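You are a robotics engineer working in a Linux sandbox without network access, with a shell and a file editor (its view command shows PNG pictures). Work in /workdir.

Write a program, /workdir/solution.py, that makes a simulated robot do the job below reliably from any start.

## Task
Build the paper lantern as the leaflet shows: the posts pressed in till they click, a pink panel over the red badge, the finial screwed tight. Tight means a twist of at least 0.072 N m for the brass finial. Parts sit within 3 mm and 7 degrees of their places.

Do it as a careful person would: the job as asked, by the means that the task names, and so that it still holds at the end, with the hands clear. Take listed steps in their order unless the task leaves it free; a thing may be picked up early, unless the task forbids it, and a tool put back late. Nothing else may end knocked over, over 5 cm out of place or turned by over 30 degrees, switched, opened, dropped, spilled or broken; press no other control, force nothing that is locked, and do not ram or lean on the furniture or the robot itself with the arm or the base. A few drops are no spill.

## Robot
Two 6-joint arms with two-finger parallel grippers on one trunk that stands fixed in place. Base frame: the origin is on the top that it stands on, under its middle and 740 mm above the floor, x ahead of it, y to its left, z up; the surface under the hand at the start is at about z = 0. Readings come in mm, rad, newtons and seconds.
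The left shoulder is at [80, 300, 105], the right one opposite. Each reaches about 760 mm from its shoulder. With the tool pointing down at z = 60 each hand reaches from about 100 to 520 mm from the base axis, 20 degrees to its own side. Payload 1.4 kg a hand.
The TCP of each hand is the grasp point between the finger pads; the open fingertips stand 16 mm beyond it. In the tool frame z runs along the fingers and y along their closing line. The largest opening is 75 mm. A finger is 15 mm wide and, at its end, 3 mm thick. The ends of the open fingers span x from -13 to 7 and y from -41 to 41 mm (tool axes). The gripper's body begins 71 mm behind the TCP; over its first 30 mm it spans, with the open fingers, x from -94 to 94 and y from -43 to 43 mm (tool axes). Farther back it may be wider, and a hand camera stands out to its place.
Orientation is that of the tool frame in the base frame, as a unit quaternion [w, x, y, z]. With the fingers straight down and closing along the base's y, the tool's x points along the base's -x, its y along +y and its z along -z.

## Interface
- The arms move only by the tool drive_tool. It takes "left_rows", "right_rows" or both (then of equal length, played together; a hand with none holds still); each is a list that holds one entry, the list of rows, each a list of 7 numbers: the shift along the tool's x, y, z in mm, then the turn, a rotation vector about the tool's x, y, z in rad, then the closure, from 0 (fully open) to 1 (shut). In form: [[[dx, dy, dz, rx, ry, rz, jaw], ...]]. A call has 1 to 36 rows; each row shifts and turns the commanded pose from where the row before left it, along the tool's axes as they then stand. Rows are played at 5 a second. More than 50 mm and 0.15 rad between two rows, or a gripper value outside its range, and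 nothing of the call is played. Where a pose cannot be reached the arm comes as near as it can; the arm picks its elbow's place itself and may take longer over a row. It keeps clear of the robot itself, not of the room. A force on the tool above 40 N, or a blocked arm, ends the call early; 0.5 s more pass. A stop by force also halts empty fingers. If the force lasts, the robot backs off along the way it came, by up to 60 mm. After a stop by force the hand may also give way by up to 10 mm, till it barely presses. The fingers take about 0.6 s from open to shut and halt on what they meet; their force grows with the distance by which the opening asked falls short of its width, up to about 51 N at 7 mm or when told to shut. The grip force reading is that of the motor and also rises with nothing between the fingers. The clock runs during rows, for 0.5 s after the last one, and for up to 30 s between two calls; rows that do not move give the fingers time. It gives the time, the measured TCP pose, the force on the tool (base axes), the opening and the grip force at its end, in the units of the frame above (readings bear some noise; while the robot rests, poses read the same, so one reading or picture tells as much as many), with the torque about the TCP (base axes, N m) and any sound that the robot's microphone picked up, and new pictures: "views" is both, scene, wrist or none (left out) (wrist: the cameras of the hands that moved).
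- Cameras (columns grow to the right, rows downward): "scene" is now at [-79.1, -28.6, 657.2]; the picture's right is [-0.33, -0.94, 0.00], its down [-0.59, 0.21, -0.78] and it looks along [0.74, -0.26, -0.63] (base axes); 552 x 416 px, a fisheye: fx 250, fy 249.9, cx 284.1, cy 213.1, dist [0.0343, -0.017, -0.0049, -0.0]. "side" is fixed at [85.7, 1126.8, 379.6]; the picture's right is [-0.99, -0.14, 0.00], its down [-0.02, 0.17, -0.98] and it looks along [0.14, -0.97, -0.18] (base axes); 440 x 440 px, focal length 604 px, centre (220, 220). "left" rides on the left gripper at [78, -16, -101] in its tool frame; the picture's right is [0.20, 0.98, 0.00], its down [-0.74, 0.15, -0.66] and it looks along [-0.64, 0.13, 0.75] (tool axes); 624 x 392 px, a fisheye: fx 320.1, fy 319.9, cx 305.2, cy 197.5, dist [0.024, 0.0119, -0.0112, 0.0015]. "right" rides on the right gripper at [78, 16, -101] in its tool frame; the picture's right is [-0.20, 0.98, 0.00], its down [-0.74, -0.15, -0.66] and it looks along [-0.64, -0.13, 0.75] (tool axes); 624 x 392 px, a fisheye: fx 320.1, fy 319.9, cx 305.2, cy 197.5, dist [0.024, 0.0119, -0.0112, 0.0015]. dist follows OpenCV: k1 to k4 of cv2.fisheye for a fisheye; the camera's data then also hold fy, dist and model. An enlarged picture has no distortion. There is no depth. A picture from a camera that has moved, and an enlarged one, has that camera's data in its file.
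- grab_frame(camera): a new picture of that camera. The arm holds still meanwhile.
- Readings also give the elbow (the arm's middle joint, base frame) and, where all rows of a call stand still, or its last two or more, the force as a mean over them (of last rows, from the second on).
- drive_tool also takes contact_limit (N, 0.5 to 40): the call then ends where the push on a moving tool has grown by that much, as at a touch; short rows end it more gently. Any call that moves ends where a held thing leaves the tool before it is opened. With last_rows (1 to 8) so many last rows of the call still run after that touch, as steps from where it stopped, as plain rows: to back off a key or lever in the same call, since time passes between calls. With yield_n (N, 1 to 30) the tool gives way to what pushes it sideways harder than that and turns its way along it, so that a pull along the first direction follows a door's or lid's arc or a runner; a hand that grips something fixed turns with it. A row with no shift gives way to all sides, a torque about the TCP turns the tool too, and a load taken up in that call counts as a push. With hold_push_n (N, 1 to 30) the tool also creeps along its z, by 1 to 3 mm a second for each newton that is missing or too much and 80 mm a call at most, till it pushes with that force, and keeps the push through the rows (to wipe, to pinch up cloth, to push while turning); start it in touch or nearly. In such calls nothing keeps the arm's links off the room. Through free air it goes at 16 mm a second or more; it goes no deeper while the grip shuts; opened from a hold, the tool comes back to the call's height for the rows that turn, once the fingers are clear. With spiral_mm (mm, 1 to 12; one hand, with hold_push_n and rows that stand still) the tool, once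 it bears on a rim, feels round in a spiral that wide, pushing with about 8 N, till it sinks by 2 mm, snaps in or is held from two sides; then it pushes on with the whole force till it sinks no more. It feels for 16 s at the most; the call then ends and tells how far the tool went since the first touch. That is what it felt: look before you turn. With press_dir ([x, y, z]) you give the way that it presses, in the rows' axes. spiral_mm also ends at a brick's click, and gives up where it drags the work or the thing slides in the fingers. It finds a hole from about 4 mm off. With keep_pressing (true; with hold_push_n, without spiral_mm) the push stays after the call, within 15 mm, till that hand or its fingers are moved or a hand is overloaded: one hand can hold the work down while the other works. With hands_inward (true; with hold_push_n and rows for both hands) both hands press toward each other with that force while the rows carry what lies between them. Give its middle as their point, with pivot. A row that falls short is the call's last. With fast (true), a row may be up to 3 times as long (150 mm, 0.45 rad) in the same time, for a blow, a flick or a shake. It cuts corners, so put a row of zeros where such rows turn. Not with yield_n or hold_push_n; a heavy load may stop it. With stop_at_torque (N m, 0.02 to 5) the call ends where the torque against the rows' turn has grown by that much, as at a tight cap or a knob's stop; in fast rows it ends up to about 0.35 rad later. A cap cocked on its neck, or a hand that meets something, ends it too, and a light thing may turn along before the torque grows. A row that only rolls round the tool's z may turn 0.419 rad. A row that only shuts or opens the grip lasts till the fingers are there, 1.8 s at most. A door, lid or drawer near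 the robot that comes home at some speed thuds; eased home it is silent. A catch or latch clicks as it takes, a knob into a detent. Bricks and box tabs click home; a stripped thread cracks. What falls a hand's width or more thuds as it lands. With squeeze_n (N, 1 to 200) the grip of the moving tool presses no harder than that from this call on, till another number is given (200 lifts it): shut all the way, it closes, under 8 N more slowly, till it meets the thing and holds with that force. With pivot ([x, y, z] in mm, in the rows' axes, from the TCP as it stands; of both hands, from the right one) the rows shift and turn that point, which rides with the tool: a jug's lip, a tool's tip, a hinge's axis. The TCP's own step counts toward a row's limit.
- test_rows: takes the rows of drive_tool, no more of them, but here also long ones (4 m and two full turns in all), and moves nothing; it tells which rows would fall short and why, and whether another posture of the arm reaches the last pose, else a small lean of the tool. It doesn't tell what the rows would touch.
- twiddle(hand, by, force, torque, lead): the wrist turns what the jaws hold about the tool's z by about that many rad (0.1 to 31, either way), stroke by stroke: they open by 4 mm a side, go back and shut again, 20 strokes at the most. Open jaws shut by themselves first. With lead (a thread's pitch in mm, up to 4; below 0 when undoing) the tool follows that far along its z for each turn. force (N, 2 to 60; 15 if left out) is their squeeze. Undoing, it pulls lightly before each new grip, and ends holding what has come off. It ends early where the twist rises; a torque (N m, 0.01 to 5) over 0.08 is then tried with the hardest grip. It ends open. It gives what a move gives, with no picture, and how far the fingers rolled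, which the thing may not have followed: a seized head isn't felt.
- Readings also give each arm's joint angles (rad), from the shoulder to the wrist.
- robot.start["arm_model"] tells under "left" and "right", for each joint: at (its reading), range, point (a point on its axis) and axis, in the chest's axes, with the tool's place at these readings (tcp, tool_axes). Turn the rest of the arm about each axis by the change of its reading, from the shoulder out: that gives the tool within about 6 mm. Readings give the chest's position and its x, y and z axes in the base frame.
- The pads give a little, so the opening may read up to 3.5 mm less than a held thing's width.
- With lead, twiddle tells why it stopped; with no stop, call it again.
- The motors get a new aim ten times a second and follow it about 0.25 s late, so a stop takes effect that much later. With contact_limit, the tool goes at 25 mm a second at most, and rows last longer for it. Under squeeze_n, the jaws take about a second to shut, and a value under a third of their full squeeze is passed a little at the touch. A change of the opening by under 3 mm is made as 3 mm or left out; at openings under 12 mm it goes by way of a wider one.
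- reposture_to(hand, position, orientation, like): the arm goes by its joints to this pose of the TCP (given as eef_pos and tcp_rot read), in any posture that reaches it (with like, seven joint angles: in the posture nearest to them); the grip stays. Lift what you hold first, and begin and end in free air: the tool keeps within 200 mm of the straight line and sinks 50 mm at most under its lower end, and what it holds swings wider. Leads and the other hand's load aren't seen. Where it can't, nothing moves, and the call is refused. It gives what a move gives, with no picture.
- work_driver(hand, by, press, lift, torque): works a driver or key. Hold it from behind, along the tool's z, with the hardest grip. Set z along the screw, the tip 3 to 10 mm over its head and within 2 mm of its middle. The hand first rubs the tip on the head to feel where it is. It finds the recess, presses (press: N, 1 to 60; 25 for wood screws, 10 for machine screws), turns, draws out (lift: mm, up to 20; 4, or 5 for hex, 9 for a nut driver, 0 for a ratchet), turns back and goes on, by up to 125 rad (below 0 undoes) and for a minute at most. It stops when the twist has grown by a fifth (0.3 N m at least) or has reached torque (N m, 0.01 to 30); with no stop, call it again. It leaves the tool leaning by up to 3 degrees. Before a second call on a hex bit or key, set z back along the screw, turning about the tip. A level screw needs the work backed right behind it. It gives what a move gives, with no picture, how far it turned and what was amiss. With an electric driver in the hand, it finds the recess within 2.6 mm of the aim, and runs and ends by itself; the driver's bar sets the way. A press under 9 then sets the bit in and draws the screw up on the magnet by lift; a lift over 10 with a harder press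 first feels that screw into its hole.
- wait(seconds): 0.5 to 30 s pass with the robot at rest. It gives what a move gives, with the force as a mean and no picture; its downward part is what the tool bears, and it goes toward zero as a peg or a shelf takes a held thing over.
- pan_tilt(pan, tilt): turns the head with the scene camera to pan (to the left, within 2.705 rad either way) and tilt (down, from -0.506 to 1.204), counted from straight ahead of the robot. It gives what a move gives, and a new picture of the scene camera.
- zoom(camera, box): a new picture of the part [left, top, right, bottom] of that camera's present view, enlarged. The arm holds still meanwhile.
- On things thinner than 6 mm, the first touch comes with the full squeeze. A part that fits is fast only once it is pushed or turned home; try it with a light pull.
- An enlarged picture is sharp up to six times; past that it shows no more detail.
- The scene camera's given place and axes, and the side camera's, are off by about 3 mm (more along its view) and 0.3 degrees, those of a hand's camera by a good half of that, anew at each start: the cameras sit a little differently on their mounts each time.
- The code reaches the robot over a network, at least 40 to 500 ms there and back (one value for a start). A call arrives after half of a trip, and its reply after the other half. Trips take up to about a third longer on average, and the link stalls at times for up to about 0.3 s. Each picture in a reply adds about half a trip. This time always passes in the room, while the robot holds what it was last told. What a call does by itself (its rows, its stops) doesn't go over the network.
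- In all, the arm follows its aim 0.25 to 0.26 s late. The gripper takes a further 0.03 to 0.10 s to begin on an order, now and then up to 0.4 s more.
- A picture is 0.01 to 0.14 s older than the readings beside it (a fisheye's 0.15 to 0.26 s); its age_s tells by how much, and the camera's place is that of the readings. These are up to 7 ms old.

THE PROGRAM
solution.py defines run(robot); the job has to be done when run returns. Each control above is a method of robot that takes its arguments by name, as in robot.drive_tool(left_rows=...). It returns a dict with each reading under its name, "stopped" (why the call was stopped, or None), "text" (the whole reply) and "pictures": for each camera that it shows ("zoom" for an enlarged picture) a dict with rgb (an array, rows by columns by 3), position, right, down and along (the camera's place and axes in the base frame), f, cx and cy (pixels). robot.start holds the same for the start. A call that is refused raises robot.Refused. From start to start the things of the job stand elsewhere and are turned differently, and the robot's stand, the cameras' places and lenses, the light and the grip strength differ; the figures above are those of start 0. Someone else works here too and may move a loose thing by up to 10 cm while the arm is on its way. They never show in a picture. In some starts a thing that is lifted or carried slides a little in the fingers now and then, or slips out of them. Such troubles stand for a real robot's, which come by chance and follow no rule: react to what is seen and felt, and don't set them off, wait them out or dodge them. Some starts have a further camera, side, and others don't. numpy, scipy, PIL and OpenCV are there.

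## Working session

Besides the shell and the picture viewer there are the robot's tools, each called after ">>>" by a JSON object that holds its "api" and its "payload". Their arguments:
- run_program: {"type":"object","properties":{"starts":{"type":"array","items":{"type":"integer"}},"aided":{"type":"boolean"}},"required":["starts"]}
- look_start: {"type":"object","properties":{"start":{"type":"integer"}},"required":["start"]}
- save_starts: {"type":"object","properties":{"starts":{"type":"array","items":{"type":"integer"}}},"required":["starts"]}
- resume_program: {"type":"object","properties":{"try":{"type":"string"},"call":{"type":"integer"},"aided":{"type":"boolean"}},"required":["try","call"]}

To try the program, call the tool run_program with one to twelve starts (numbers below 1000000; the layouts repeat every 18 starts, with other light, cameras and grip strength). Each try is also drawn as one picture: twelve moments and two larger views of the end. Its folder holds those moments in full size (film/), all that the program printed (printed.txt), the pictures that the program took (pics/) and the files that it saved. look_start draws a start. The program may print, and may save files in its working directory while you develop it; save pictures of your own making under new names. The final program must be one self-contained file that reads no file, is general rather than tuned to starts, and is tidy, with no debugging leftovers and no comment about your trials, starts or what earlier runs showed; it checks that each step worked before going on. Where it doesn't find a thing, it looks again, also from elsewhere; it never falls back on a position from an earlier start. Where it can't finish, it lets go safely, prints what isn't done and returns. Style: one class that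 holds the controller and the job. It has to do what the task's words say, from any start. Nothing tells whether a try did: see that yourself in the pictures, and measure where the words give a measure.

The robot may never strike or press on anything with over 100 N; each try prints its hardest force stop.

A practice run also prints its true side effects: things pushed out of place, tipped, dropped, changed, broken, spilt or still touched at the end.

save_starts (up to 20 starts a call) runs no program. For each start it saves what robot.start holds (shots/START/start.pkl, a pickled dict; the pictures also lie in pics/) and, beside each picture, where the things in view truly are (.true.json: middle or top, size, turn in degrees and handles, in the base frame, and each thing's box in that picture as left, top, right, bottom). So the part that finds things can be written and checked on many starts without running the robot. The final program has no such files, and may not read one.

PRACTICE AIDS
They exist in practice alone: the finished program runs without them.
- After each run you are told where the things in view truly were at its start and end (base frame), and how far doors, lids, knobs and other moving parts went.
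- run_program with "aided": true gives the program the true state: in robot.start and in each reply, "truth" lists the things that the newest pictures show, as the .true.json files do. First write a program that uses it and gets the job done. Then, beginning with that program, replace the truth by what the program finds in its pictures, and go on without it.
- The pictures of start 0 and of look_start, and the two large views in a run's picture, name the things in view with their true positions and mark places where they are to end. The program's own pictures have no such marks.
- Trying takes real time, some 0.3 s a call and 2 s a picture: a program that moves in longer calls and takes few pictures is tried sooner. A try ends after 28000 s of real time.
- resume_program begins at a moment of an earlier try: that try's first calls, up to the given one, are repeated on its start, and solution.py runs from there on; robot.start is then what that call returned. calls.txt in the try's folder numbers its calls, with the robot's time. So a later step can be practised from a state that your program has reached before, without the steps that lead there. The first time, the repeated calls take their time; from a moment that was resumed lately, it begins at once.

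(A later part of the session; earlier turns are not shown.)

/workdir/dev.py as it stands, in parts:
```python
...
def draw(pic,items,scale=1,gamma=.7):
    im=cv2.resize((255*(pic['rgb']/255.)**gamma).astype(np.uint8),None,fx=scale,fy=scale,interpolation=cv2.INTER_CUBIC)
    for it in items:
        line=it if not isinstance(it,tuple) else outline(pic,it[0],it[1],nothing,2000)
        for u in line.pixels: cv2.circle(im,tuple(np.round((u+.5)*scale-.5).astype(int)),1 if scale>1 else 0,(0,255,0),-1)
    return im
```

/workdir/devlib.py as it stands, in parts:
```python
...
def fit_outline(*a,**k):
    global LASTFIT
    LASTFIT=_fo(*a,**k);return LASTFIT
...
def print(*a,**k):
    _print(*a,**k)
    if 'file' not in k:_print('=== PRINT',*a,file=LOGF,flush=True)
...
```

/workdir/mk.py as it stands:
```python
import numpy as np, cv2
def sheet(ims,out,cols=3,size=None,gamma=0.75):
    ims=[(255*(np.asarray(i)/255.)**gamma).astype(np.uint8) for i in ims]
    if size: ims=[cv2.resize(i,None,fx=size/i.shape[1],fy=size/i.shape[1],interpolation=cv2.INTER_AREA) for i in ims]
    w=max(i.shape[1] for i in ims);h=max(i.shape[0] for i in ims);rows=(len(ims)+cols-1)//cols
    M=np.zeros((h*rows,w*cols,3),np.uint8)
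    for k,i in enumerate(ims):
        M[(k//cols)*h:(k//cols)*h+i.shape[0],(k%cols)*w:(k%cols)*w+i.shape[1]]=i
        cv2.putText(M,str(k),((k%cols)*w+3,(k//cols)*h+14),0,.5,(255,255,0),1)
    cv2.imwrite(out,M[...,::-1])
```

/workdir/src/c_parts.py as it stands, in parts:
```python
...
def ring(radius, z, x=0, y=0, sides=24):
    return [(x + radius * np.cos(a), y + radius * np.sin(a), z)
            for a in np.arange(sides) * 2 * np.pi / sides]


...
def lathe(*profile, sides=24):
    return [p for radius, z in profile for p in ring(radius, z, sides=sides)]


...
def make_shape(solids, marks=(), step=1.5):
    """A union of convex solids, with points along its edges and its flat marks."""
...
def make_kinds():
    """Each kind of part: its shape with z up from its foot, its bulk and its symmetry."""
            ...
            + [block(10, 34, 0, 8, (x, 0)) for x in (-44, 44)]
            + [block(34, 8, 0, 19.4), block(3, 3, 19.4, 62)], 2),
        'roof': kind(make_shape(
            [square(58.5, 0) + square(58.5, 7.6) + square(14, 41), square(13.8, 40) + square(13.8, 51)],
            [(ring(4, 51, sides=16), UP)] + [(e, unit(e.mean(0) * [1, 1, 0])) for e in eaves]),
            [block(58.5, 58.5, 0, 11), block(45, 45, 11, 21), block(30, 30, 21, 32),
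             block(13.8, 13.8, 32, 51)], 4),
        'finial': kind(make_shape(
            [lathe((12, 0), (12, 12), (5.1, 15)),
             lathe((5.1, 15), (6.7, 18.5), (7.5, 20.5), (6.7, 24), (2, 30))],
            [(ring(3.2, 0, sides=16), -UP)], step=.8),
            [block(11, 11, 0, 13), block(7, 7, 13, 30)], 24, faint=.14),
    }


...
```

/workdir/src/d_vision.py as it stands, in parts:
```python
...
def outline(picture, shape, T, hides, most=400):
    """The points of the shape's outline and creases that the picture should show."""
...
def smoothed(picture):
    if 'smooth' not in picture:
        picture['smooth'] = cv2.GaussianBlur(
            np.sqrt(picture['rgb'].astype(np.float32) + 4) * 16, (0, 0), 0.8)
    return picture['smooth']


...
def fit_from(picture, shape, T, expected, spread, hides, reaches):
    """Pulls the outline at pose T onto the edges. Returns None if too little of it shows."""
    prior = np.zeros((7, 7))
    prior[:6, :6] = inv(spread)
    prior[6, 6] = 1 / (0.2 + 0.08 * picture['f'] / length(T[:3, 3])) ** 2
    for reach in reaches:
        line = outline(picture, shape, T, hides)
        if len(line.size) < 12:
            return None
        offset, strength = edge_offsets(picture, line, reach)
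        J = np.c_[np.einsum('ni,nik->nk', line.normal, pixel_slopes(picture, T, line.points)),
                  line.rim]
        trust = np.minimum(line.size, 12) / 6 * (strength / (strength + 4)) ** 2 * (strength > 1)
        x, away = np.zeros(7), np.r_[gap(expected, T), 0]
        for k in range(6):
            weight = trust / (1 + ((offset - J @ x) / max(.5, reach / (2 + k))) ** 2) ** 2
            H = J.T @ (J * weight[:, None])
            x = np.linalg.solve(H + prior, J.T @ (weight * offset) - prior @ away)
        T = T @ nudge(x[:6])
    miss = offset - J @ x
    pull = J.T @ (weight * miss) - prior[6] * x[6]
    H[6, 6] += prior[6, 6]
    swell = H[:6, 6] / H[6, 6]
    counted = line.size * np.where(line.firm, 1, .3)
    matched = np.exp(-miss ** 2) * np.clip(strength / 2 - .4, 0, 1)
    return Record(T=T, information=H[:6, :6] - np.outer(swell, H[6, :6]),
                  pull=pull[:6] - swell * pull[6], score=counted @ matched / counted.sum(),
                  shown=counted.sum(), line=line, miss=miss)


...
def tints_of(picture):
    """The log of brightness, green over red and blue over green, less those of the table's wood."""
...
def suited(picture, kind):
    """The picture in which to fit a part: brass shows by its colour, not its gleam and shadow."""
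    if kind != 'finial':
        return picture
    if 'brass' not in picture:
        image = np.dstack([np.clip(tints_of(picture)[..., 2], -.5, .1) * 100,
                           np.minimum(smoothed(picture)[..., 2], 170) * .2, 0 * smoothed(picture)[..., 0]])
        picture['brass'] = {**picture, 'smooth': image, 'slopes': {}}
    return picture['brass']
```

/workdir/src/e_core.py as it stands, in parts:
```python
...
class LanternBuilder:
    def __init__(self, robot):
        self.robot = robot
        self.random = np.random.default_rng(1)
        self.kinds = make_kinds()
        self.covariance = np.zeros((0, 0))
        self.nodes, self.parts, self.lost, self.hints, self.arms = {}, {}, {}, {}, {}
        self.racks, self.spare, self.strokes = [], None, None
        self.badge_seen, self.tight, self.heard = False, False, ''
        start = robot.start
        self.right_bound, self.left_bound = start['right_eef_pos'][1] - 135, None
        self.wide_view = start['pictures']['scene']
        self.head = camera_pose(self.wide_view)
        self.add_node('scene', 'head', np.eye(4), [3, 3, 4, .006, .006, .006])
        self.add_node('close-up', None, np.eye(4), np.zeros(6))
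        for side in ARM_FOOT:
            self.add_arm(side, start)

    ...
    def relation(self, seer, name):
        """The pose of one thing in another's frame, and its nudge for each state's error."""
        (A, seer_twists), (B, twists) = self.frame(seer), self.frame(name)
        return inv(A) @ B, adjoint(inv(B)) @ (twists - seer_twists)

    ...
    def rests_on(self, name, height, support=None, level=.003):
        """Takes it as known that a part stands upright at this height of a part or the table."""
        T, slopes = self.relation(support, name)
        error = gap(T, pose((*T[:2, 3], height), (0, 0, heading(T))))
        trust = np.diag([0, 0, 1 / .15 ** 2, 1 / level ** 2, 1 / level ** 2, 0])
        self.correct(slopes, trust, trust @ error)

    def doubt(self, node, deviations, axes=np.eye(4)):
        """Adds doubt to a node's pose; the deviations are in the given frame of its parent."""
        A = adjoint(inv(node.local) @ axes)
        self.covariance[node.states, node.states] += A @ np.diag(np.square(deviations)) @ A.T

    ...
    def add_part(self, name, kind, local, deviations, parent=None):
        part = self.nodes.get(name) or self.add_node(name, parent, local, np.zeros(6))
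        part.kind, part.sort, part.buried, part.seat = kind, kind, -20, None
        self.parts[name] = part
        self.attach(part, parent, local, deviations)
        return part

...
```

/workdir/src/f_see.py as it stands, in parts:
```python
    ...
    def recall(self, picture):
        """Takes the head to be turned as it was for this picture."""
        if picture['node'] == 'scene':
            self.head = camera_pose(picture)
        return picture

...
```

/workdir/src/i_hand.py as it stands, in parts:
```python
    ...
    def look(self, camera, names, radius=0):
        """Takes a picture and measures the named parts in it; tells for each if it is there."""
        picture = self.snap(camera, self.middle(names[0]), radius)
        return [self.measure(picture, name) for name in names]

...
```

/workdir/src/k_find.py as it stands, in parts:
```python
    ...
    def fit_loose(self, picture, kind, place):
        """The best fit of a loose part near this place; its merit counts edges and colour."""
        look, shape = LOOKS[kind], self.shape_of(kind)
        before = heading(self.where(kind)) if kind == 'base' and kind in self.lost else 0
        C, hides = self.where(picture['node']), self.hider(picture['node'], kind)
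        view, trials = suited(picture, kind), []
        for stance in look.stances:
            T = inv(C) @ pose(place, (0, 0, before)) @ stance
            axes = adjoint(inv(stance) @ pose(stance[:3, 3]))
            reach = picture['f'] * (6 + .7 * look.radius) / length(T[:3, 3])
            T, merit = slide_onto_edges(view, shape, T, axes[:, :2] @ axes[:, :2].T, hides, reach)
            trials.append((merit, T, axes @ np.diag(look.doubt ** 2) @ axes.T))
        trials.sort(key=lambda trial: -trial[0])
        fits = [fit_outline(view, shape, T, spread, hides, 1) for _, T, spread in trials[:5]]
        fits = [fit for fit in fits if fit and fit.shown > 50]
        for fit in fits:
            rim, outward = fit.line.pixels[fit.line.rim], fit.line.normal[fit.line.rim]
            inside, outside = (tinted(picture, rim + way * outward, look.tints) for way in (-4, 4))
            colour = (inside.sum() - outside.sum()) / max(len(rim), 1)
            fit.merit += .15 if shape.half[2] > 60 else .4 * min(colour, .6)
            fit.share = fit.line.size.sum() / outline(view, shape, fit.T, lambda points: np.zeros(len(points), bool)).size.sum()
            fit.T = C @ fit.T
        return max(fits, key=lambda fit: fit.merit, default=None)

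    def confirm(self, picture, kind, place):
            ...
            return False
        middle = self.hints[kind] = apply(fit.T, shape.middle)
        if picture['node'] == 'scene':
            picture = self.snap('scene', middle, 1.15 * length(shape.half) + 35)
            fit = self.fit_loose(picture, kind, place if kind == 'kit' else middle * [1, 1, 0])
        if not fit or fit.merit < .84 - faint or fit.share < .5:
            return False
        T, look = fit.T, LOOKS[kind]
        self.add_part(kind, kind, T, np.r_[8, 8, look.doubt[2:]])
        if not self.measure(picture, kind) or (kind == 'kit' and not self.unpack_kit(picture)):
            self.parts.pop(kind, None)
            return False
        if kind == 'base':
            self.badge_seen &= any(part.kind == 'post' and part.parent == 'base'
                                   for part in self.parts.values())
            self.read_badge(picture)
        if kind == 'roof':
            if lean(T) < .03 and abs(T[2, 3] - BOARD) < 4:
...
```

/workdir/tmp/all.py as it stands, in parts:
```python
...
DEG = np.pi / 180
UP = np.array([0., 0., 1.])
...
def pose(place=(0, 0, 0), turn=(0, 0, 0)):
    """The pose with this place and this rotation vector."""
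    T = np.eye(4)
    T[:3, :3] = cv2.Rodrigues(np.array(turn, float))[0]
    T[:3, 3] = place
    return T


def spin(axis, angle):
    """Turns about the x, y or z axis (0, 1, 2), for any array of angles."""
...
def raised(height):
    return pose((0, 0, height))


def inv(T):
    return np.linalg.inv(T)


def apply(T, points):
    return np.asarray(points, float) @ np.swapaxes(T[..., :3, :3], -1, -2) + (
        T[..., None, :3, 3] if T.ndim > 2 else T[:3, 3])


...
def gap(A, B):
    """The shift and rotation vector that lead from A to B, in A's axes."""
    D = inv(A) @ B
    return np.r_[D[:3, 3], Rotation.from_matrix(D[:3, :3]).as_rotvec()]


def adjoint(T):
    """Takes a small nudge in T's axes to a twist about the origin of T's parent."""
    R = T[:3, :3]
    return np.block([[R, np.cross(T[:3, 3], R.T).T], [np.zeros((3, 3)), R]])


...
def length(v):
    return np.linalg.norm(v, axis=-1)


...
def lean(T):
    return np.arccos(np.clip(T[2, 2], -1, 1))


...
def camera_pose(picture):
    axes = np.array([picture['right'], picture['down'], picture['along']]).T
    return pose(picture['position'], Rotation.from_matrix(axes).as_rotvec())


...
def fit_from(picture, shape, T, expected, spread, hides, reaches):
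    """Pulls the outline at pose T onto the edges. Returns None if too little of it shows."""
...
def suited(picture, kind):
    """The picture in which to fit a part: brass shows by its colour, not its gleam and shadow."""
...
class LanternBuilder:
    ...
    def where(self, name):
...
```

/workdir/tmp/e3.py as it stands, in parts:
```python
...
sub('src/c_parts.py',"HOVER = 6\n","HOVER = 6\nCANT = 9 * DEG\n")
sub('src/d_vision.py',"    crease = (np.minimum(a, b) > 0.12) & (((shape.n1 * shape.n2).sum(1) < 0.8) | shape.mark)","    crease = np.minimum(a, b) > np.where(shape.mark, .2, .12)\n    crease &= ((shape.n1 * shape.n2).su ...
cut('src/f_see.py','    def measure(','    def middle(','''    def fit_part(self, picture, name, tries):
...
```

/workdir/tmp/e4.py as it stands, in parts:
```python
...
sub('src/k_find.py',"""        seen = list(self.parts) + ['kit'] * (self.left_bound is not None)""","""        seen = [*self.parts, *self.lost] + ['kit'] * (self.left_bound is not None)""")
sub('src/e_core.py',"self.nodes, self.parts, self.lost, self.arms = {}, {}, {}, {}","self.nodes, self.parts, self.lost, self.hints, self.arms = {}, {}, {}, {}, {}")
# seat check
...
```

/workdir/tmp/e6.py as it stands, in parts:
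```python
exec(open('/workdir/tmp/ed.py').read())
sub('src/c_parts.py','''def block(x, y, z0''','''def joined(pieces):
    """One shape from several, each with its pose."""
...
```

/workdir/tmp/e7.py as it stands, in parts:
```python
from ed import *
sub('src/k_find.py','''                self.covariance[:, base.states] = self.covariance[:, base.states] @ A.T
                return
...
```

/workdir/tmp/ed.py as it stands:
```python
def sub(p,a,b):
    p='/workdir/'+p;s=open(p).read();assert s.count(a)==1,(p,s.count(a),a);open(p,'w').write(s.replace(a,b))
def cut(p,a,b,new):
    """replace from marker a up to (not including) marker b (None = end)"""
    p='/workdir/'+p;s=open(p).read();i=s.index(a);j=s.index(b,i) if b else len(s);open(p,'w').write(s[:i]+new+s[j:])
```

```bash
cd /workdir && cat mont.py dev.py; python mont.py tmp/m.png 3 0.9 runs/029_start9/pics/009_zoom.png runs/029_start9/pics/010_zoom.png runs/029_start9/pics/012_zoom.png runs/029_start11/fit_336s.jpg runs/029_start11/fit_338r.jpg runs/029_start7/fit_411c.jpg
```

```text
import sys
from PIL import Image, ImageDraw
def mont(files,out,cols=2,scale=1.0,label=True):
    ims=[Image.open(f).convert('RGB') for f in files]
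    ims=[i.resize((int(i.width*scale),int(i.height*scale)),Image.LANCZOS) for i in ims]
    w=max(i.width for i in ims);h=max(i.height for i in ims)
    rows=(len(ims)+cols-1)//cols
    M=Image.new('RGB',(w*cols,h*rows))
    for k,i in enumerate(ims):
        if label: ImageDraw.Draw(i).text((3,3),'/'.join(files[k].split('/')[-3:]).replace('/pics',''),fill=(255,255,0))
        M.paste(i,((k%cols)*w,(k//cols)*h))
    M.save(out)
if __name__=='__main__':
    mont(sys.argv[4:],sys.argv[1],int(sys.argv[2]),float(sys.argv[3]))
import glob,pickle,json,time
open('/workdir/tmp/all.py','w').write(''.join(open(f).read()+'\n' for f in sorted(glob.glob('/workdir/src/[a-y]_*.py'))));exec(compile(open('/workdir/tmp/all.py').read(),'/workdir/tmp/all.py','exec'))
from mk import sheet
np.set_printoptions(precision=2,suppress=True,linewidth=170)
def truth(s):
    th={}
    for f in sorted(glob.glob(f'/workdir/shots/{s}/pics/*.true.json')):
        for t in json.load(open(f))['things']: th[(t['name'],tuple(t.get('centre',[])))]=t
    return list(th.values())
def read_pose(r,side):
    w,x,y,z=r[side+'_tcp_rot'];return pose(r[side+'_eef_pos'],Rotation.from_quat([x,y,z,w]).as_rotvec())
def nothing(p):return np.zeros(len(p),bool)
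def draw(pic,items,scale=1,gamma=.7):
    im=cv2.resize((255*(pic['rgb']/255.)**gamma).astype(np.uint8),None,fx=scale,fy=scale,interpolation=cv2.INTER_CUBIC)
    for it in items:
        line=it if not isinstance(it,tuple) else outline(pic,it[0],it[1],nothing,2000)
        for u in line.pixels: cv2.circle(im,tuple(np.round((u+.5)*scale-.5).astype(int)),1 if scale>1 else 0,(0,255,0),-1)
    return im
```

View /workdir/tmp/m.png

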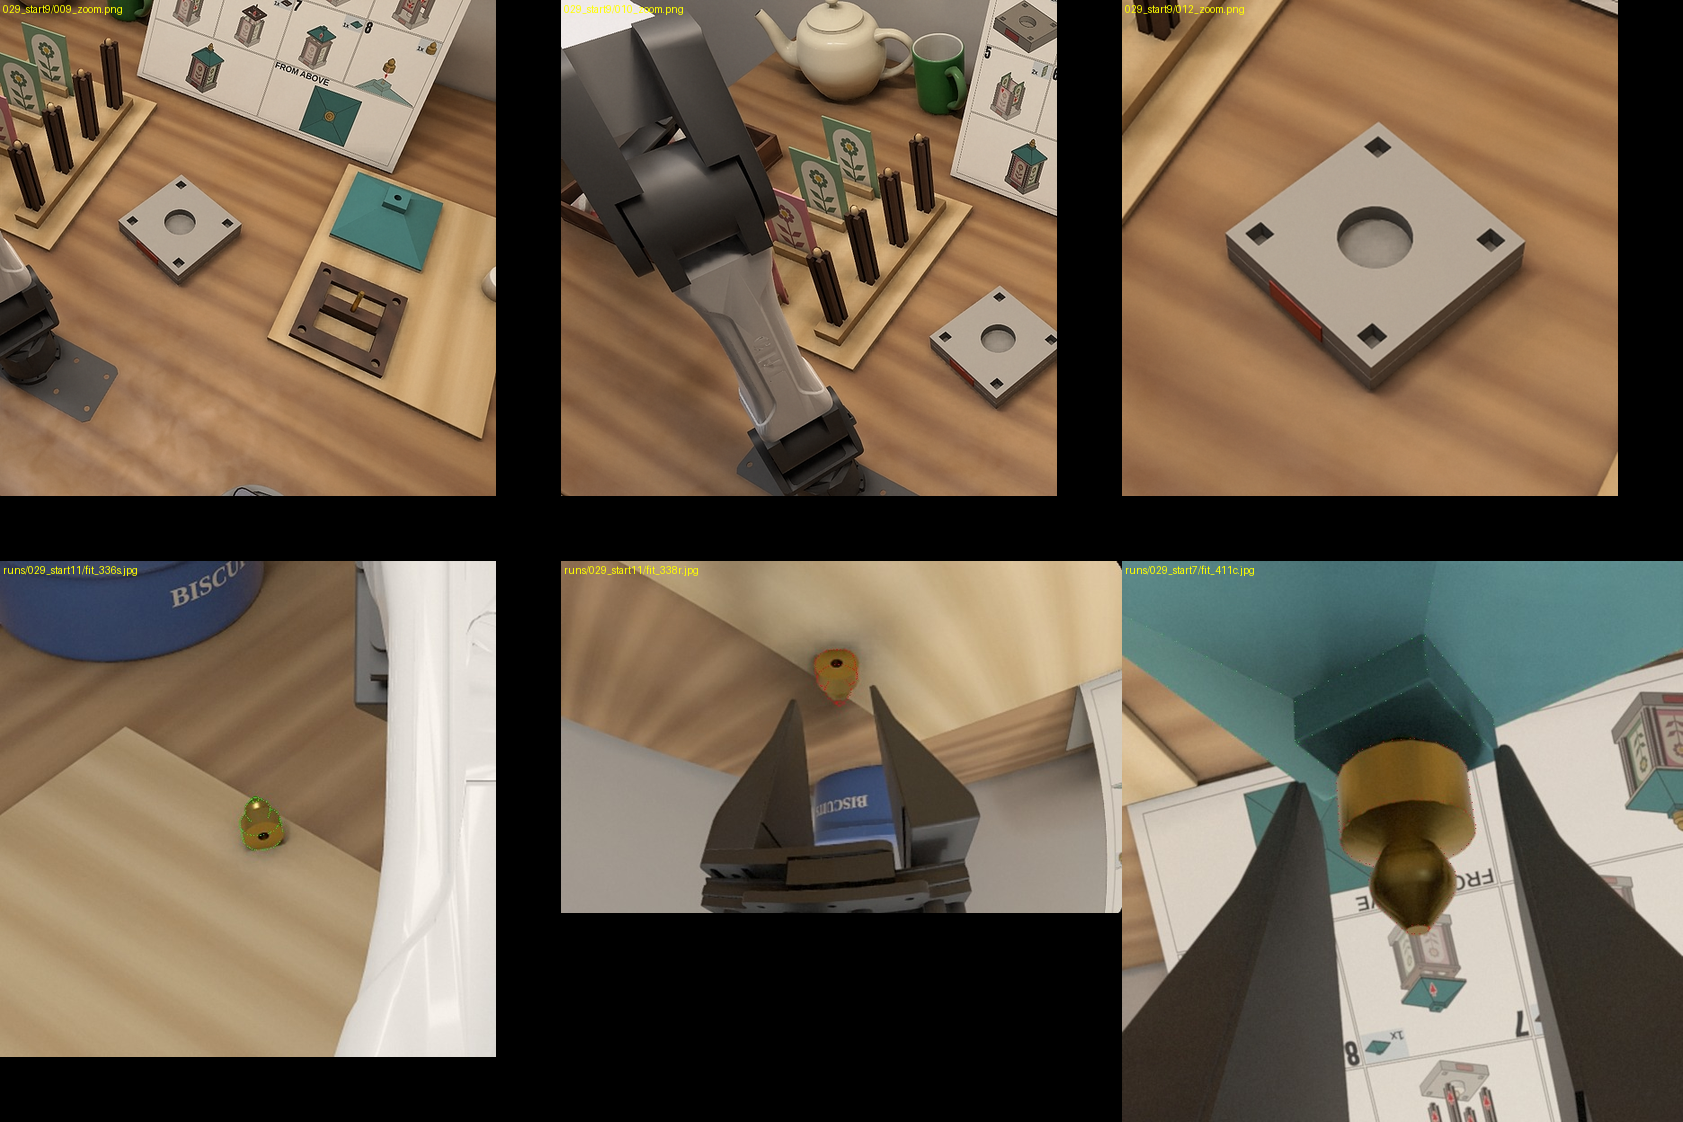

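```bash
cd /workdir && cat > t21.py <<'P'
exec(open('dev.py').read())
def load(f):
    p=json.load(open(f[:-4]+'.json'));p['rgb']=cv2.imread(f)[...,::-1].copy();return p
def pic_calls(run):
    L=pickle.load(open(f'runs/{run}/log.pkl','rb'))
    files=sorted((f for f in glob.glob(f'runs/{run}/pics/*.png') if not f.split('/')[-1].startswith('000')),key=lambda f:int(f.split('/')[-1].split('_')[0]))
    calls=[n for n,name,k,r in L if name in('zoom','grab_frame','pan_tilt')]
    assert len(files)==len(calls),(len(files),len(calls))
    return dict(zip(calls,files))
class U(pickle.Unpickler):
    def find_class(s,m,n):
        return globals()[n] if n in globals() and m not in('builtins',) and 'numpy' not in m and m!='types' else super().find_class(m,n)
def restore(f):
    calls,d=U(open(f,'rb')).load();b=LanternBuilder.__new__(LanternBuilder);b.__dict__.update(d);b.kinds=make_kinds();return b
P
cat > t22.py <<'P'
exec(open('t21.py').read())
b=restore('runs/029_start7/ck_end.pkl')
p=load(pic_calls('029_start7')[411])
K=make_kinds()['finial'].shape
# finial pose in that close-up: fit from a wide start
Cam=camera_pose(p)
ims=[]
W=b.where('finial')
best=None
for dx in range(-15,16,5):
  for dy in range(-15,16,5):
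    T=inv(Cam)@pose((dx,dy,0))@W
    f=fit_outline(suited(p,'finial'),K,T,np.diag([5,5,5,.05,.05,.001])**2,nothing,1)
    if f and (not best or f.score>best.score):best=f
print(best.score,p['f']/length(best.T[:3,3]))
im=draw(p,[(K,best.T)],2,.6)
v=suited(p,'finial')['smooth'];vv=np.clip((v+[50,0,0])*[4,7,0],0,255).astype(np.uint8)
u=best.line.pixels.mean(0).astype(int)
cv2.imwrite('tmp/m.png',np.hstack([im[2*u[1]-300:2*u[1]+300,2*u[0]-250:2*u[0]+250,::-1],cv2.resize(vv,None,fx=2,fy=2)[2*u[1]-300:2*u[1]+300,2*u[0]-250:2*u[0]+250,::-1]]))
print(np.percentile(abs(best.miss),[25,50,75,90]))
P
python t22.py
```

```text
0.4368225480377649 5.927709683755752
[0.25 0.94 2.48 3.21]
```

View /workdir/tmp/m.png

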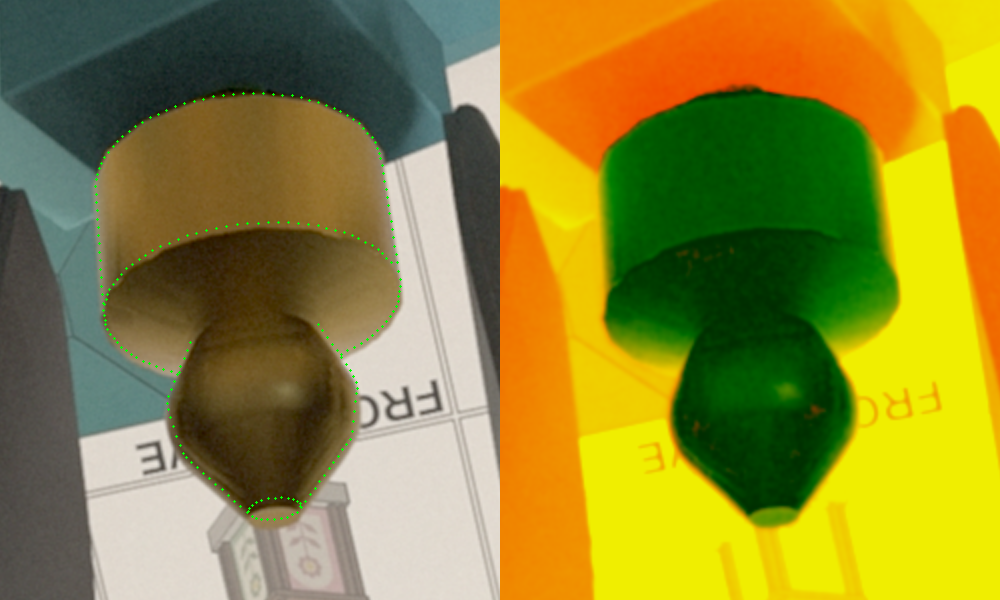

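```bash
cd /workdir && cat > t23.py <<'P'
exec(open('t21.py').read())
import re
data=[]
K=make_kinds()['finial'].shape
for run in ('029_start7','028_start40','028_start44','029_start10','025_start5'):
    b=restore(f'runs/{run}/ck_end.pkl');W=b.where('finial')
    calls=[int(m) for m in re.findall(r'#(\d+) t\d+ see close-up finial',open(f'runs/{run}/log.txt').read())]
    try:P=pic_calls(run)
    except AssertionError as e:print(run,e);continue
    for c in calls[-1:]+calls[-4:-3]:
        p=load(P[c]);Cam=camera_pose(p);best=None
        for dx in range(-15,16,6):
          for dy in range(-15,16,6):
            f=fit_outline(suited(p,'finial'),K,inv(Cam)@pose((dx,dy,0))@W,np.diag([6,6,6,.05,.05,.001])**2,nothing,1)
            if f and (not best or f.score>best.score):best=f
        print(run,c,best.score);data.append((suited(p,'finial'),best.T))
def shape(x):
    r,h,rn,hn,r1,h1,r2,h2,rt,ht=x
    return make_shape([lathe((r,0),(r,h),(rn,hn)),lathe((rn,hn),(r1,h1),(r2,h2),(rt,ht))],[(ring(3.2,0,sides=16),-UP)],step=.8)
def sc(x):
    S=shape(x);o=[]
    for p,T in data:
        f=fit_from(p,S,T,T,np.diag([2,2,2,.03,.03,.001])**2,nothing,[6,4,3]);w=f.line.size*np.where(f.line.firm,1,.5)
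        o.append(w@np.exp(-(f.miss/1.6)**2)/w.sum())
    return np.mean(o)
x=np.array([12,12,5.1,15,7,20,6.9,22.5,2,30.]);best=sc(x);print(best)
for step in (.6,.3,.3,.15):
    for k in range(1,10):
        for s in (1,-1):
            while True:
                y=x.copy();y[k]+=s*step;v=sc(y)
                if v>best+1e-3:x,best=y,v
                else:break
    print(x,best)
P
time python t23.py
```

```text
029_start7 411 0.43624587174896123
028_start40 623 0.5734569386050836
028_start40 545 0.49462084483620433
028_start44 509 0.5902994194942409
028_start44 448 0.45949625341033634
029_start10 615 0.49638808685401853
029_start10 465 0.5800747970920084
025_start5 582 0.5855134155904614
025_start5 522 0.5695735725205047
0.7001622234168057
[12.  12.   5.1 15.   7.  20.   7.5 22.5  2.  30. ] 0.7159592674975918
[12.  12.3  5.1 15.   7.  20.   7.5 22.5  2.  30.3] 0.7382233865080738
[12.  12.3  5.1 15.3  7.  20.   7.5 22.8  2.  30.3] 0.7488140208475932
[12.   12.3   5.1  15.3   7.   20.    7.35 22.8   1.85 30.3 ] 0.7590780602953712
real	0m21.081s
user	0m21.361s
sys	0m0.175s
```

```bash
cd /workdir && cat > tmp/e9.py <<'P'
from ed import *
sub('src/c_parts.py','''            [lathe((12, 0), (12, 12), (5.1, 15)),
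             lathe((5.1, 15), (6.7, 18.5), (7.5, 20.5), (6.7, 24), (2, 30))],''','''            [lathe((12, 0), (12, 12.2), (5.1, 15.2)),
             lathe((5.1, 15.2), (7, 20), (7.4, 22.6), (1.9, 30.2))],''')
sub('src/d_vision.py','''    prior[6, 6] = 1 / (0.2 + 0.08 * picture['f'] / length(T[:3, 3])) ** 2
    for reach in reaches:
        line = outline(picture, shape, T, hides)
''','''    scale = picture['f'] / length(apply(T, shape.middle))
    prior[6, 6] = 1 / (0.2 + 0.08 * scale) ** 2
    tolerance = max(1, .35 * scale)
    for reach in np.maximum(reaches, 2 * tolerance):
        line = outline(picture, shape, T, hides)
''')
sub('src/d_vision.py','''matched = np.exp(-miss ** 2) *''','''matched = np.exp(-(miss / tolerance) ** 2) *''')
sub('src/e_core.py','''[3, 3, 4, .006, .006, .006]''','''[3, 3, 6, .006, .006, .006]''')
sub('src/k_find.py','''        view, trials = suited(picture, kind), []
        for stance in look.stances:
            T = inv(C) @ pose(place, (0, 0, before)) @ stance
            axes = adjoint(inv(stance) @ pose(stance[:3, 3]))
''','''        view, trials = suited(picture, kind), []
        slopes = self.relation(picture['node'], None)[1]
        for stance in look.stances:
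            T = inv(C) @ pose(place, (0, 0, before)) @ stance
            axes, sway = adjoint(inv(stance) @ pose(stance[:3, 3])), adjoint(inv(C @ T)) @ slopes
''')
sub('src/k_find.py','''axes @ np.diag(look.doubt ** 2) @ axes.T))''','''axes @ np.diag(look.doubt ** 2) @ axes.T + sway @ self.covariance @ sway.T))''')
sub('src/k_find.py','''        self.add_part(kind, kind, T, np.r_[8, 8, look.doubt[2:]])
''','''        self.add_part(kind, kind, T, np.maximum([8, 8, 4, .02, .02, .08], look.doubt))
        if kind in ('base', 'kit'):
            self.rests_on(kind, 0)
''')
P
cd tmp && python e9.py && cd .. && cat > t24.py <<'P'
exec(open('t21.py').read())
_fo=fit_outline
def fit_outline(p,S,T,sp,h,n):
    f=_fo(p,S,T,sp,h,n)
    if f and V:
        W=C@f.T;print('    hyp sc %.2f mer %.2f'%(f.score,f.merit),W[:3,3],'lean %.0f az %.0f'%(lean(W)/DEG,np.arctan2(W[1,2],W[0,2])/DEG))
    return f
for run,calls,kind,place,V in (('029_start11',(335,336,338),'finial',(370,-502,0),1),('029_start9',(10,26),'base',(287,227,0),0),('029_start9',(12,28),'kit',(408,523,0),0)):
    b=restore(f'runs/{run}/ck_end.pkl');P=pic_calls(run)
    for side in b.arms:b.arms[side].q=np.array([2.,-.6,1.9,1.2,0,0])*[1 if side=='left' else -1,1,1,1,1,1]
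    b.parts.pop(kind,None)
    for c in calls:
        p={**load(P[c]),'node':'scene'};b.recall(p);C=b.where('scene')
        if 'dist' in p:b.nodes['scene'].local=np.eye(4);C=b.where('scene');b.covariance[:6,:6]=np.diag([8,8,8,.04,.04,.04])**2
        f=b.fit_loose(p,kind,np.array(place,float));print(run,c,'merit %.2f score %.2f'%(f.merit,f.score),f.T[:3,3],lean(f.T)/DEG)
P
python t24.py
```

```text
Traceback (most recent call last):
  File "/workdir/t24.py", line 15, in <module>
    f=b.fit_loose(p,kind,np.array(place,float));print(run,c,'merit %.2f score %.2f'%(f.merit,f.score),f.T[:3,3],lean(f.T)/DEG)
                                                                                     ^^^^^^^
AttributeError: 'NoneType' object has no attribute 'merit'
```

```bash
cd /workdir && sed -i 's/(335,336,338)/(334,336,338)/; s/f=b.fit_loose(p,kind,np.array(place,float));print/f=b.fit_loose(p,kind,np.array(place,float))\n        if f:print/' t24.py && python t24.py
```

```text
    hyp sc 0.46 mer 0.45 [ 361.71 -497.43   19.07] lean 90 az -44
    hyp sc 0.41 mer 0.41 [ 360.44 -498.49   19.12] lean 90 az -31
    hyp sc 0.32 mer 0.32 [ 361.22 -496.68   23.2 ] lean 113 az -45
    hyp sc 0.35 mer 0.35 [ 359.89 -498.27   23.22] lean 113 az -30
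    hyp sc 0.35 mer 0.34 [ 374.34 -507.5     2.66] lean 2 az -109
029_start11 338 merit 0.69 score 0.46 [ 361.71 -497.43   19.07] 90.27692035224777
029_start9 10 merit 0.86 score 0.76 [288.23 228.67  -2.46] 0.21740818856412436
029_start9 26 merit 0.69 score 0.61 [288.23 228.81  -2.51] 0.18908317019051465
029_start9 12 merit 0.43 score 0.29 [378.88 370.7    0.54] 0.05660380140346292
029_start9 28 merit 0.35 score 0.20 [375.93 372.03   0.1 ] 0.015062581092247515
```

```bash
cd /workdir && cat > t25.py <<'P'
exec(open('t21.py').read())
P=pic_calls('029_start9');K=make_kinds();ims=[]
for c,kind,W in ((10,'base',pose((289,228,0),(0,0,-19*DEG))),(26,'base',pose((289,228,0),(0,0,-19*DEG))),(28,'kit',pose((333,412,0),(0,0,2*DEG)))):
    p=load(P[c]);C=camera_pose(p)
    f=fit_outline(p,K[kind].shape,inv(C)@W,np.diag([10,10,15,.03,.03,.03])**2,nothing,10)
    print(c,f.score,gap(W,C@f.T),'cam err',gap(C,W@inv(f.T)),p['f'],p['rgb'].shape)
    ims.append(draw(p,[(K[kind].shape,f.T)],2 if kind=='kit' else 1,.8))
cv2.imwrite('tmp/m.png',np.hstack([np.vstack(ims[:2]),ims[2]])[...,::-1])
P
python t25.py
```

```text
10 0.8315861189837978 [ 0.9   1.73 -6.   -0.    0.    0.  ] cam err [-1.42  1.8  -6.07  0.01  0.    0.  ] 1610.2 (552, 552, 3)
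26 0.7761306488709423 [ 1.07  2.01 -6.45 -0.    0.    0.  ] cam err [-1.08  1.47 -6.62  0.    0.    0.  ] 1591.0 (552, 552, 3)
28 0.7630982317394652 [-0.11  1.27 -6.45 -0.    0.   -0.  ] cam err [ 4.41  1.02 -4.58  0.01 -0.   -0.  ] 720.6 (552, 552, 3)
```

View /workdir/tmp/m.png

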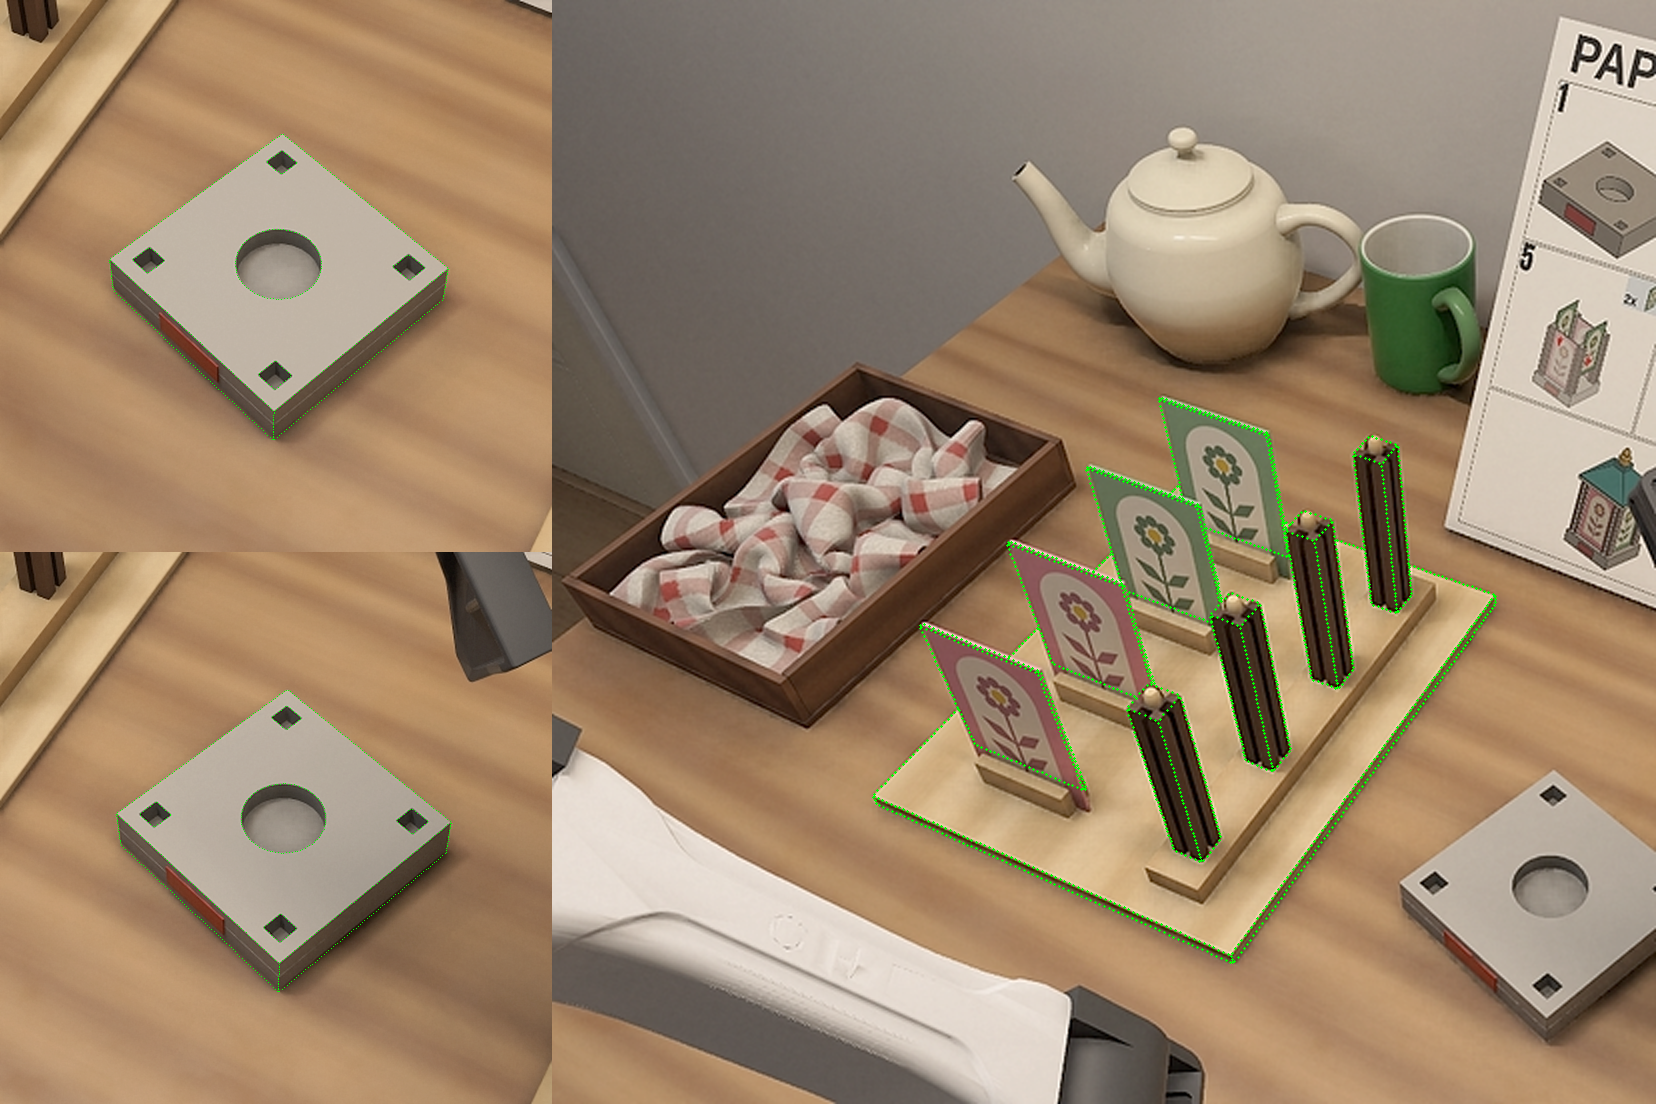

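```bash
cd /workdir && cat > t24.py <<'P'
exec(open('t21.py').read())
_fo=fit_outline
def fit_outline(p,S,T,sp,h,n):
    f=_fo(p,S,T,sp,h,n)
    if f and V:
        W=C@f.T;print('    hyp sc %.2f mer %.2f'%(f.score,f.merit),W[:3,3],'lean %.0f az %.0f'%(lean(W)/DEG,np.arctan2(W[1,2],W[0,2])/DEG))
    return f
for run,calls,kind,place,V in (('029_start11',(334,336,),'finial',(370,-502,0),1),('029_start9',(10,26),'base',(287,227,0),0),('029_start9',(12,28),'kit',(400,523,0),0)):
    b=LanternBuilder(Record(start=pickle.load(open('shots/%s/start.pkl'%run.split('start')[1],'rb'))));P=pic_calls(run)
    b.hider=lambda *a:nothing
    for c in calls:
        p={**load(P[c]),'node':'scene'};b.recall(p);C=b.where('scene')
        f=b.fit_loose(p,kind,np.array(place,float))
        if f:print(run,c,'merit %.2f score %.2f'%(f.merit,f.score),f.T[:3,3],lean(f.T)/DEG)
P
python t24.py
```

```text
    hyp sc 0.51 mer 0.51 [ 366.57 -498.33   19.39] lean 114 az -45
    hyp sc 0.51 mer 0.51 [ 365.69 -499.18   19.41] lean 114 az -60
    hyp sc 0.52 mer 0.52 [ 365.14 -501.62   20.16] lean 114 az -30
    hyp sc 0.53 mer 0.53 [ 359.38 -500.34   19.31] lean 114 az -15
    hyp sc 0.49 mer 0.49 [ 367.15 -500.02   19.75] lean 114 az -75
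    hyp sc 0.44 mer 0.44 [ 361.56 -497.74   15.78] lean 90 az -32
    hyp sc 0.55 mer 0.55 [ 371.38 -505.39    3.64] lean 3 az 32
    hyp sc 0.42 mer 0.42 [ 362.09 -496.61   15.97] lean 90 az -44
    hyp sc 0.36 mer 0.36 [ 362.3  -496.24   19.72] lean 114 az -45
    hyp sc 0.28 mer 0.28 [ 360.88 -497.99   20.  ] lean 114 az -30
029_start11 336 merit 0.79 score 0.55 [ 371.38 -505.39    3.64] 3.0432756499331313
029_start9 10 merit 1.01 score 0.83 [290.49 229.38  -6.08] 0.24118973553673925
029_start9 26 merit 0.95 score 0.78 [290.71 229.58  -6.48] 0.22661985065543297
029_start9 12 merit 0.67 score 0.52 [402.49 415.1   -5.64] 0.16266904592533832
029_start9 28 merit 0.88 score 0.76 [332.85 413.19  -6.22] 0.21073918817218573
```

```bash
cd /workdir && cat > t26.py <<'P'
exec(open('t21.py').read())
P=pic_calls('029_start11');K=make_kinds()['finial'].shape;rows=[]
for c in (336,338):
    p=load(P[c]);C=camera_pose(p);best=None
    for az in (-40,-27,-15):
      for l in (85,95):
        W=pose((370,-502,20))@spin(2,az*DEG)@spin(1,l*DEG)@raised(-15)
        f=fit_outline(suited(p,'finial'),K,inv(C)@W,np.diag([8,8,8,.1,.1,.001])**2,nothing,6)
        if not best or f.score>best.score:best=f
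    W=C@best.T;print(best.score,apply(W,(0,0,15)),lean(W)/DEG,np.arctan2(W[1,2],W[0,2])/DEG)
    u=best.line.pixels.mean(0).astype(int);S=5;r=45
    v=suited(p,'finial')['smooth'];vv=np.clip((v+[50,0,0])*[4,7,0],0,255).astype(np.uint8)
    crop=lambda im:im[S*(u[1]-r):S*(u[1]+r),S*(u[0]-r):S*(u[0]+r),::-1]
    rows.append(np.hstack([crop(draw(p,[],S,.8)),crop(draw(p,[(K,best.T)],S,.8)),crop(cv2.resize(vv,None,fx=S,fy=S))]))
cv2.imwrite('tmp/m.png',np.vstack(rows))
P
python t26.py
```

```text
0.586084573055314 [ 370.43 -503.54   20.84] 85.51914941179699 -38.0761740453741
0.5114646162199146 [ 371.02 -505.4    21.34] 86.54886990656715 -40.88205720641237
```

View /workdir/tmp/m.png

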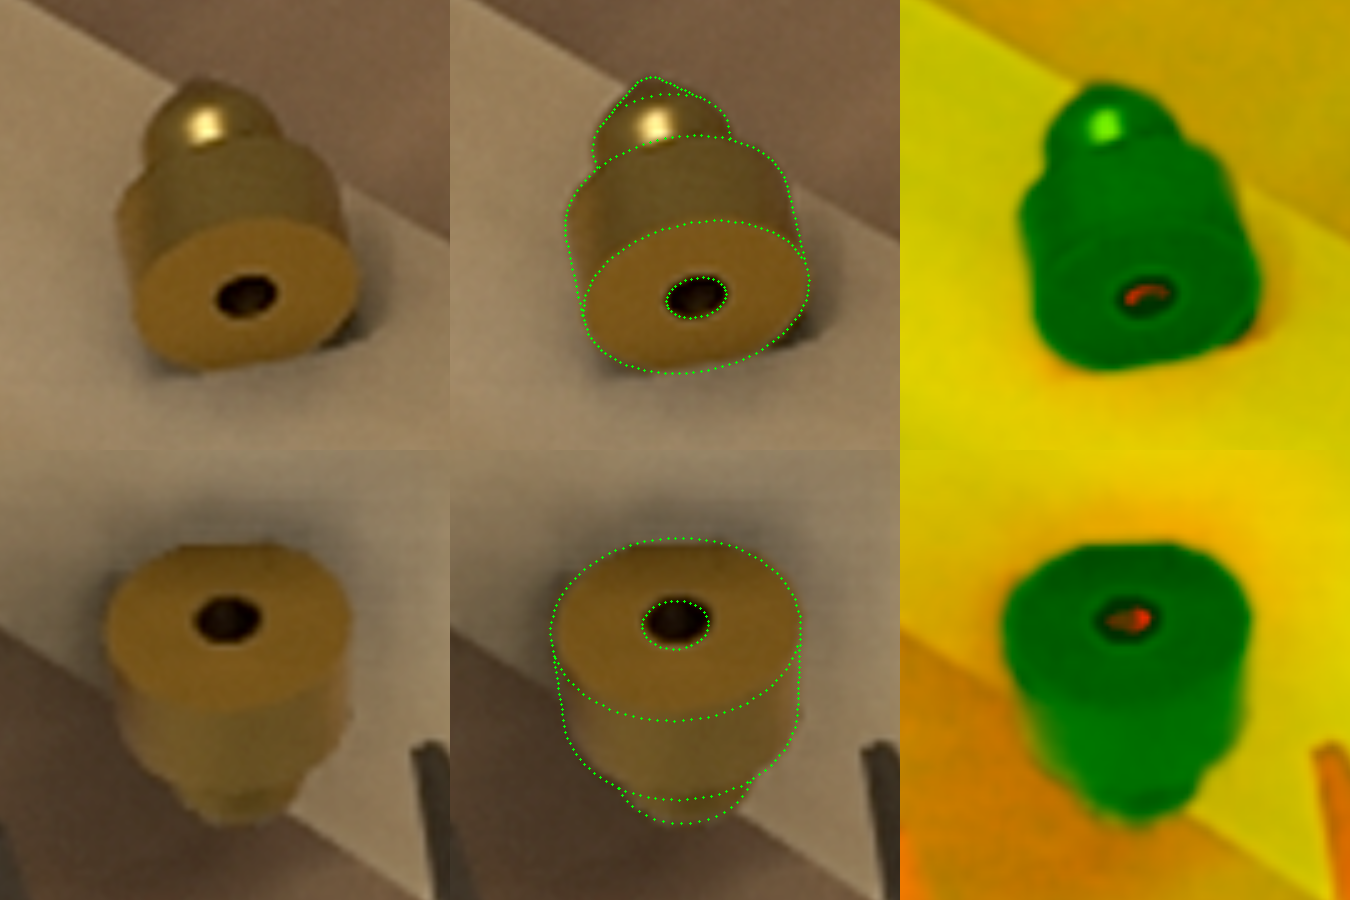

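```bash
cd /workdir && cat > tmp/e10.py <<'P'
from ed import *
cut('src/d_vision.py','''        image = np.dstack([np.clip(tints_of''','''        picture['brass'] =''','''        red, _, blue = np.moveaxis(smoothed(picture), -1, 0)
        yellow = np.clip(tints_of(picture)[..., 2], -.5, .1)
        image = np.dstack([yellow * 100, np.minimum(blue, 170) * .2, np.minimum(red, 125) * .6])
''')
P
cd tmp && python e10.py && cd .. && python t24.py | head -14 && python t26.py; grep -h "see .* finial" runs/02[5-9]*/log.txt | awk '{print $4,$5,$6,$7,$8,$9}' | sort | awk '{printf "%s | ", $0} END{print ""}' | sed 's/ finial//g; s/camera //g; s/ sc//g; s/ sh//g'
```

```text
    hyp sc 0.51 mer 0.51 [ 366.57 -498.33   19.39] lean 114 az -45
    hyp sc 0.51 mer 0.51 [ 365.69 -499.18   19.41] lean 114 az -60
    hyp sc 0.52 mer 0.52 [ 365.14 -501.62   20.16] lean 114 az -30
    hyp sc 0.53 mer 0.53 [ 359.38 -500.34   19.31] lean 114 az -15
    hyp sc 0.49 mer 0.49 [ 367.15 -500.02   19.75] lean 114 az -75
    hyp sc 0.44 mer 0.44 [ 361.64 -497.89   15.72] lean 90 az -32
    hyp sc 0.42 mer 0.42 [ 362.2  -496.71   15.9 ] lean 90 az -44
    hyp sc 0.55 mer 0.55 [ 371.37 -505.38    3.66] lean 3 az 32
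    hyp sc 0.36 mer 0.36 [ 362.06 -496.04   20.06] lean 114 az -45
    hyp sc 0.28 mer 0.28 [ 360.9  -498.02   20.  ] lean 114 az -30
029_start11 336 merit 0.79 score 0.55 [ 371.37 -505.38    3.66] 3.0292568859975644
029_start9 10 merit 1.01 score 0.83 [290.49 229.38  -6.08] 0.24118973553673925
029_start9 26 merit 0.95 score 0.78 [290.71 229.58  -6.48] 0.22661985065543297
029_start9 12 merit 0.67 score 0.52 [402.49 415.1   -5.64] 0.16266904592533832
0.5869164874009586 [ 370.44 -503.54   20.83] 85.29497918208584 -38.1471545822464
0.5118139784380099 [ 370.99 -505.4    21.39] 86.80656736328383 -40.92011963197733
close-up False 0.38 | close-up True 0.43 | close-up True 0.45 | close-up True 0.45 | close-up True 0.46 | close-up True 0.47 | close-up True 0.47 | close-up True 0.47 | close-up True 0.47 | close-up True 0.47 | close-up True 0.49 | close-up True 0.49 | close-up True 0.49 | close-up True 0.49 | close-up True 0.50 | close-up True 0.50 | close-up True 0.52 | close-up True 0.52 | close-up True 0.52 | close-up True 0.53 | close-up True 0.53 | close-up True 0.53 | close-up True 0.53 | close-up True 0.53 | close-up True 0.54 | close-up True 0.54 | close-up True 0.54 | close-up True 0.55 | close-up True 0.55 | close-up True 0.56 | close-up True 0.56 | close-up True 0.56 | close-up True 0.57 | close-up True 0.59 | close-up True 0.65 | close-up True 0.66 | close-up True 0.66 | close-up True 0.66 | left False 0.29 | left False 0.33 | left False 0.37 | left False 0.37 | left False 0.40 | left True 0.48 | left True 0.55 | left True 0.65 | right False 0.02 | right False 0.07 | right False 0.20 | right False 0.26 | right False 0.26 | right False 0.27 | right False 0.27 | right False 0.27 | right False 0.28 | right False 0.29 | right False 0.29 | right False 0.30 | right False 0.30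 | right False 0.30 | right False 0.31 | right False 0.31 | right False 0.31 | right False 0.33 | right False 0.37 | right False 0.40 | right False 0.40 | right True 0.44 | right True 0.46 | right True 0.49 | right True 0.49 | right True 0.50 | right True 0.51 | right True 0.54 | right True 0.54 | right True 0.57 | right True 0.59 | right True 0.63 | right True 0.63 | right True 0.64 | right True 0.65 | right True 0.66 | right True 0.69 | right True 0.70 | right True 0.71 | right True 0.77 | right True 0.81 |ene False 0.05 |ene False 0.12 |ene False 0.26 |ene None 0.64 |ene None 0.77 |ene None 0.82 |ene None 0.86 |ene None 0.89 |ene None 0.92 |ene True 0.42 |ene True 0.49 |ene True 0.51 |ene True 0.54 |ene True 0.58 |ene True 0.59 |ene True 0.59 |ene True 0.60 |ene True 0.61 |ene True 0.61 |ene True 0.61 |ene True 0.61 |ene True 0.62 |ene True 0.62 |ene True 0.62 |ene True 0.63 |ene True 0.64 |ene True 0.68 |ene True 0.69 |ene True 0.72 |ene True 0.73 |ene True 0.74 |ene True 0.79 | 
```

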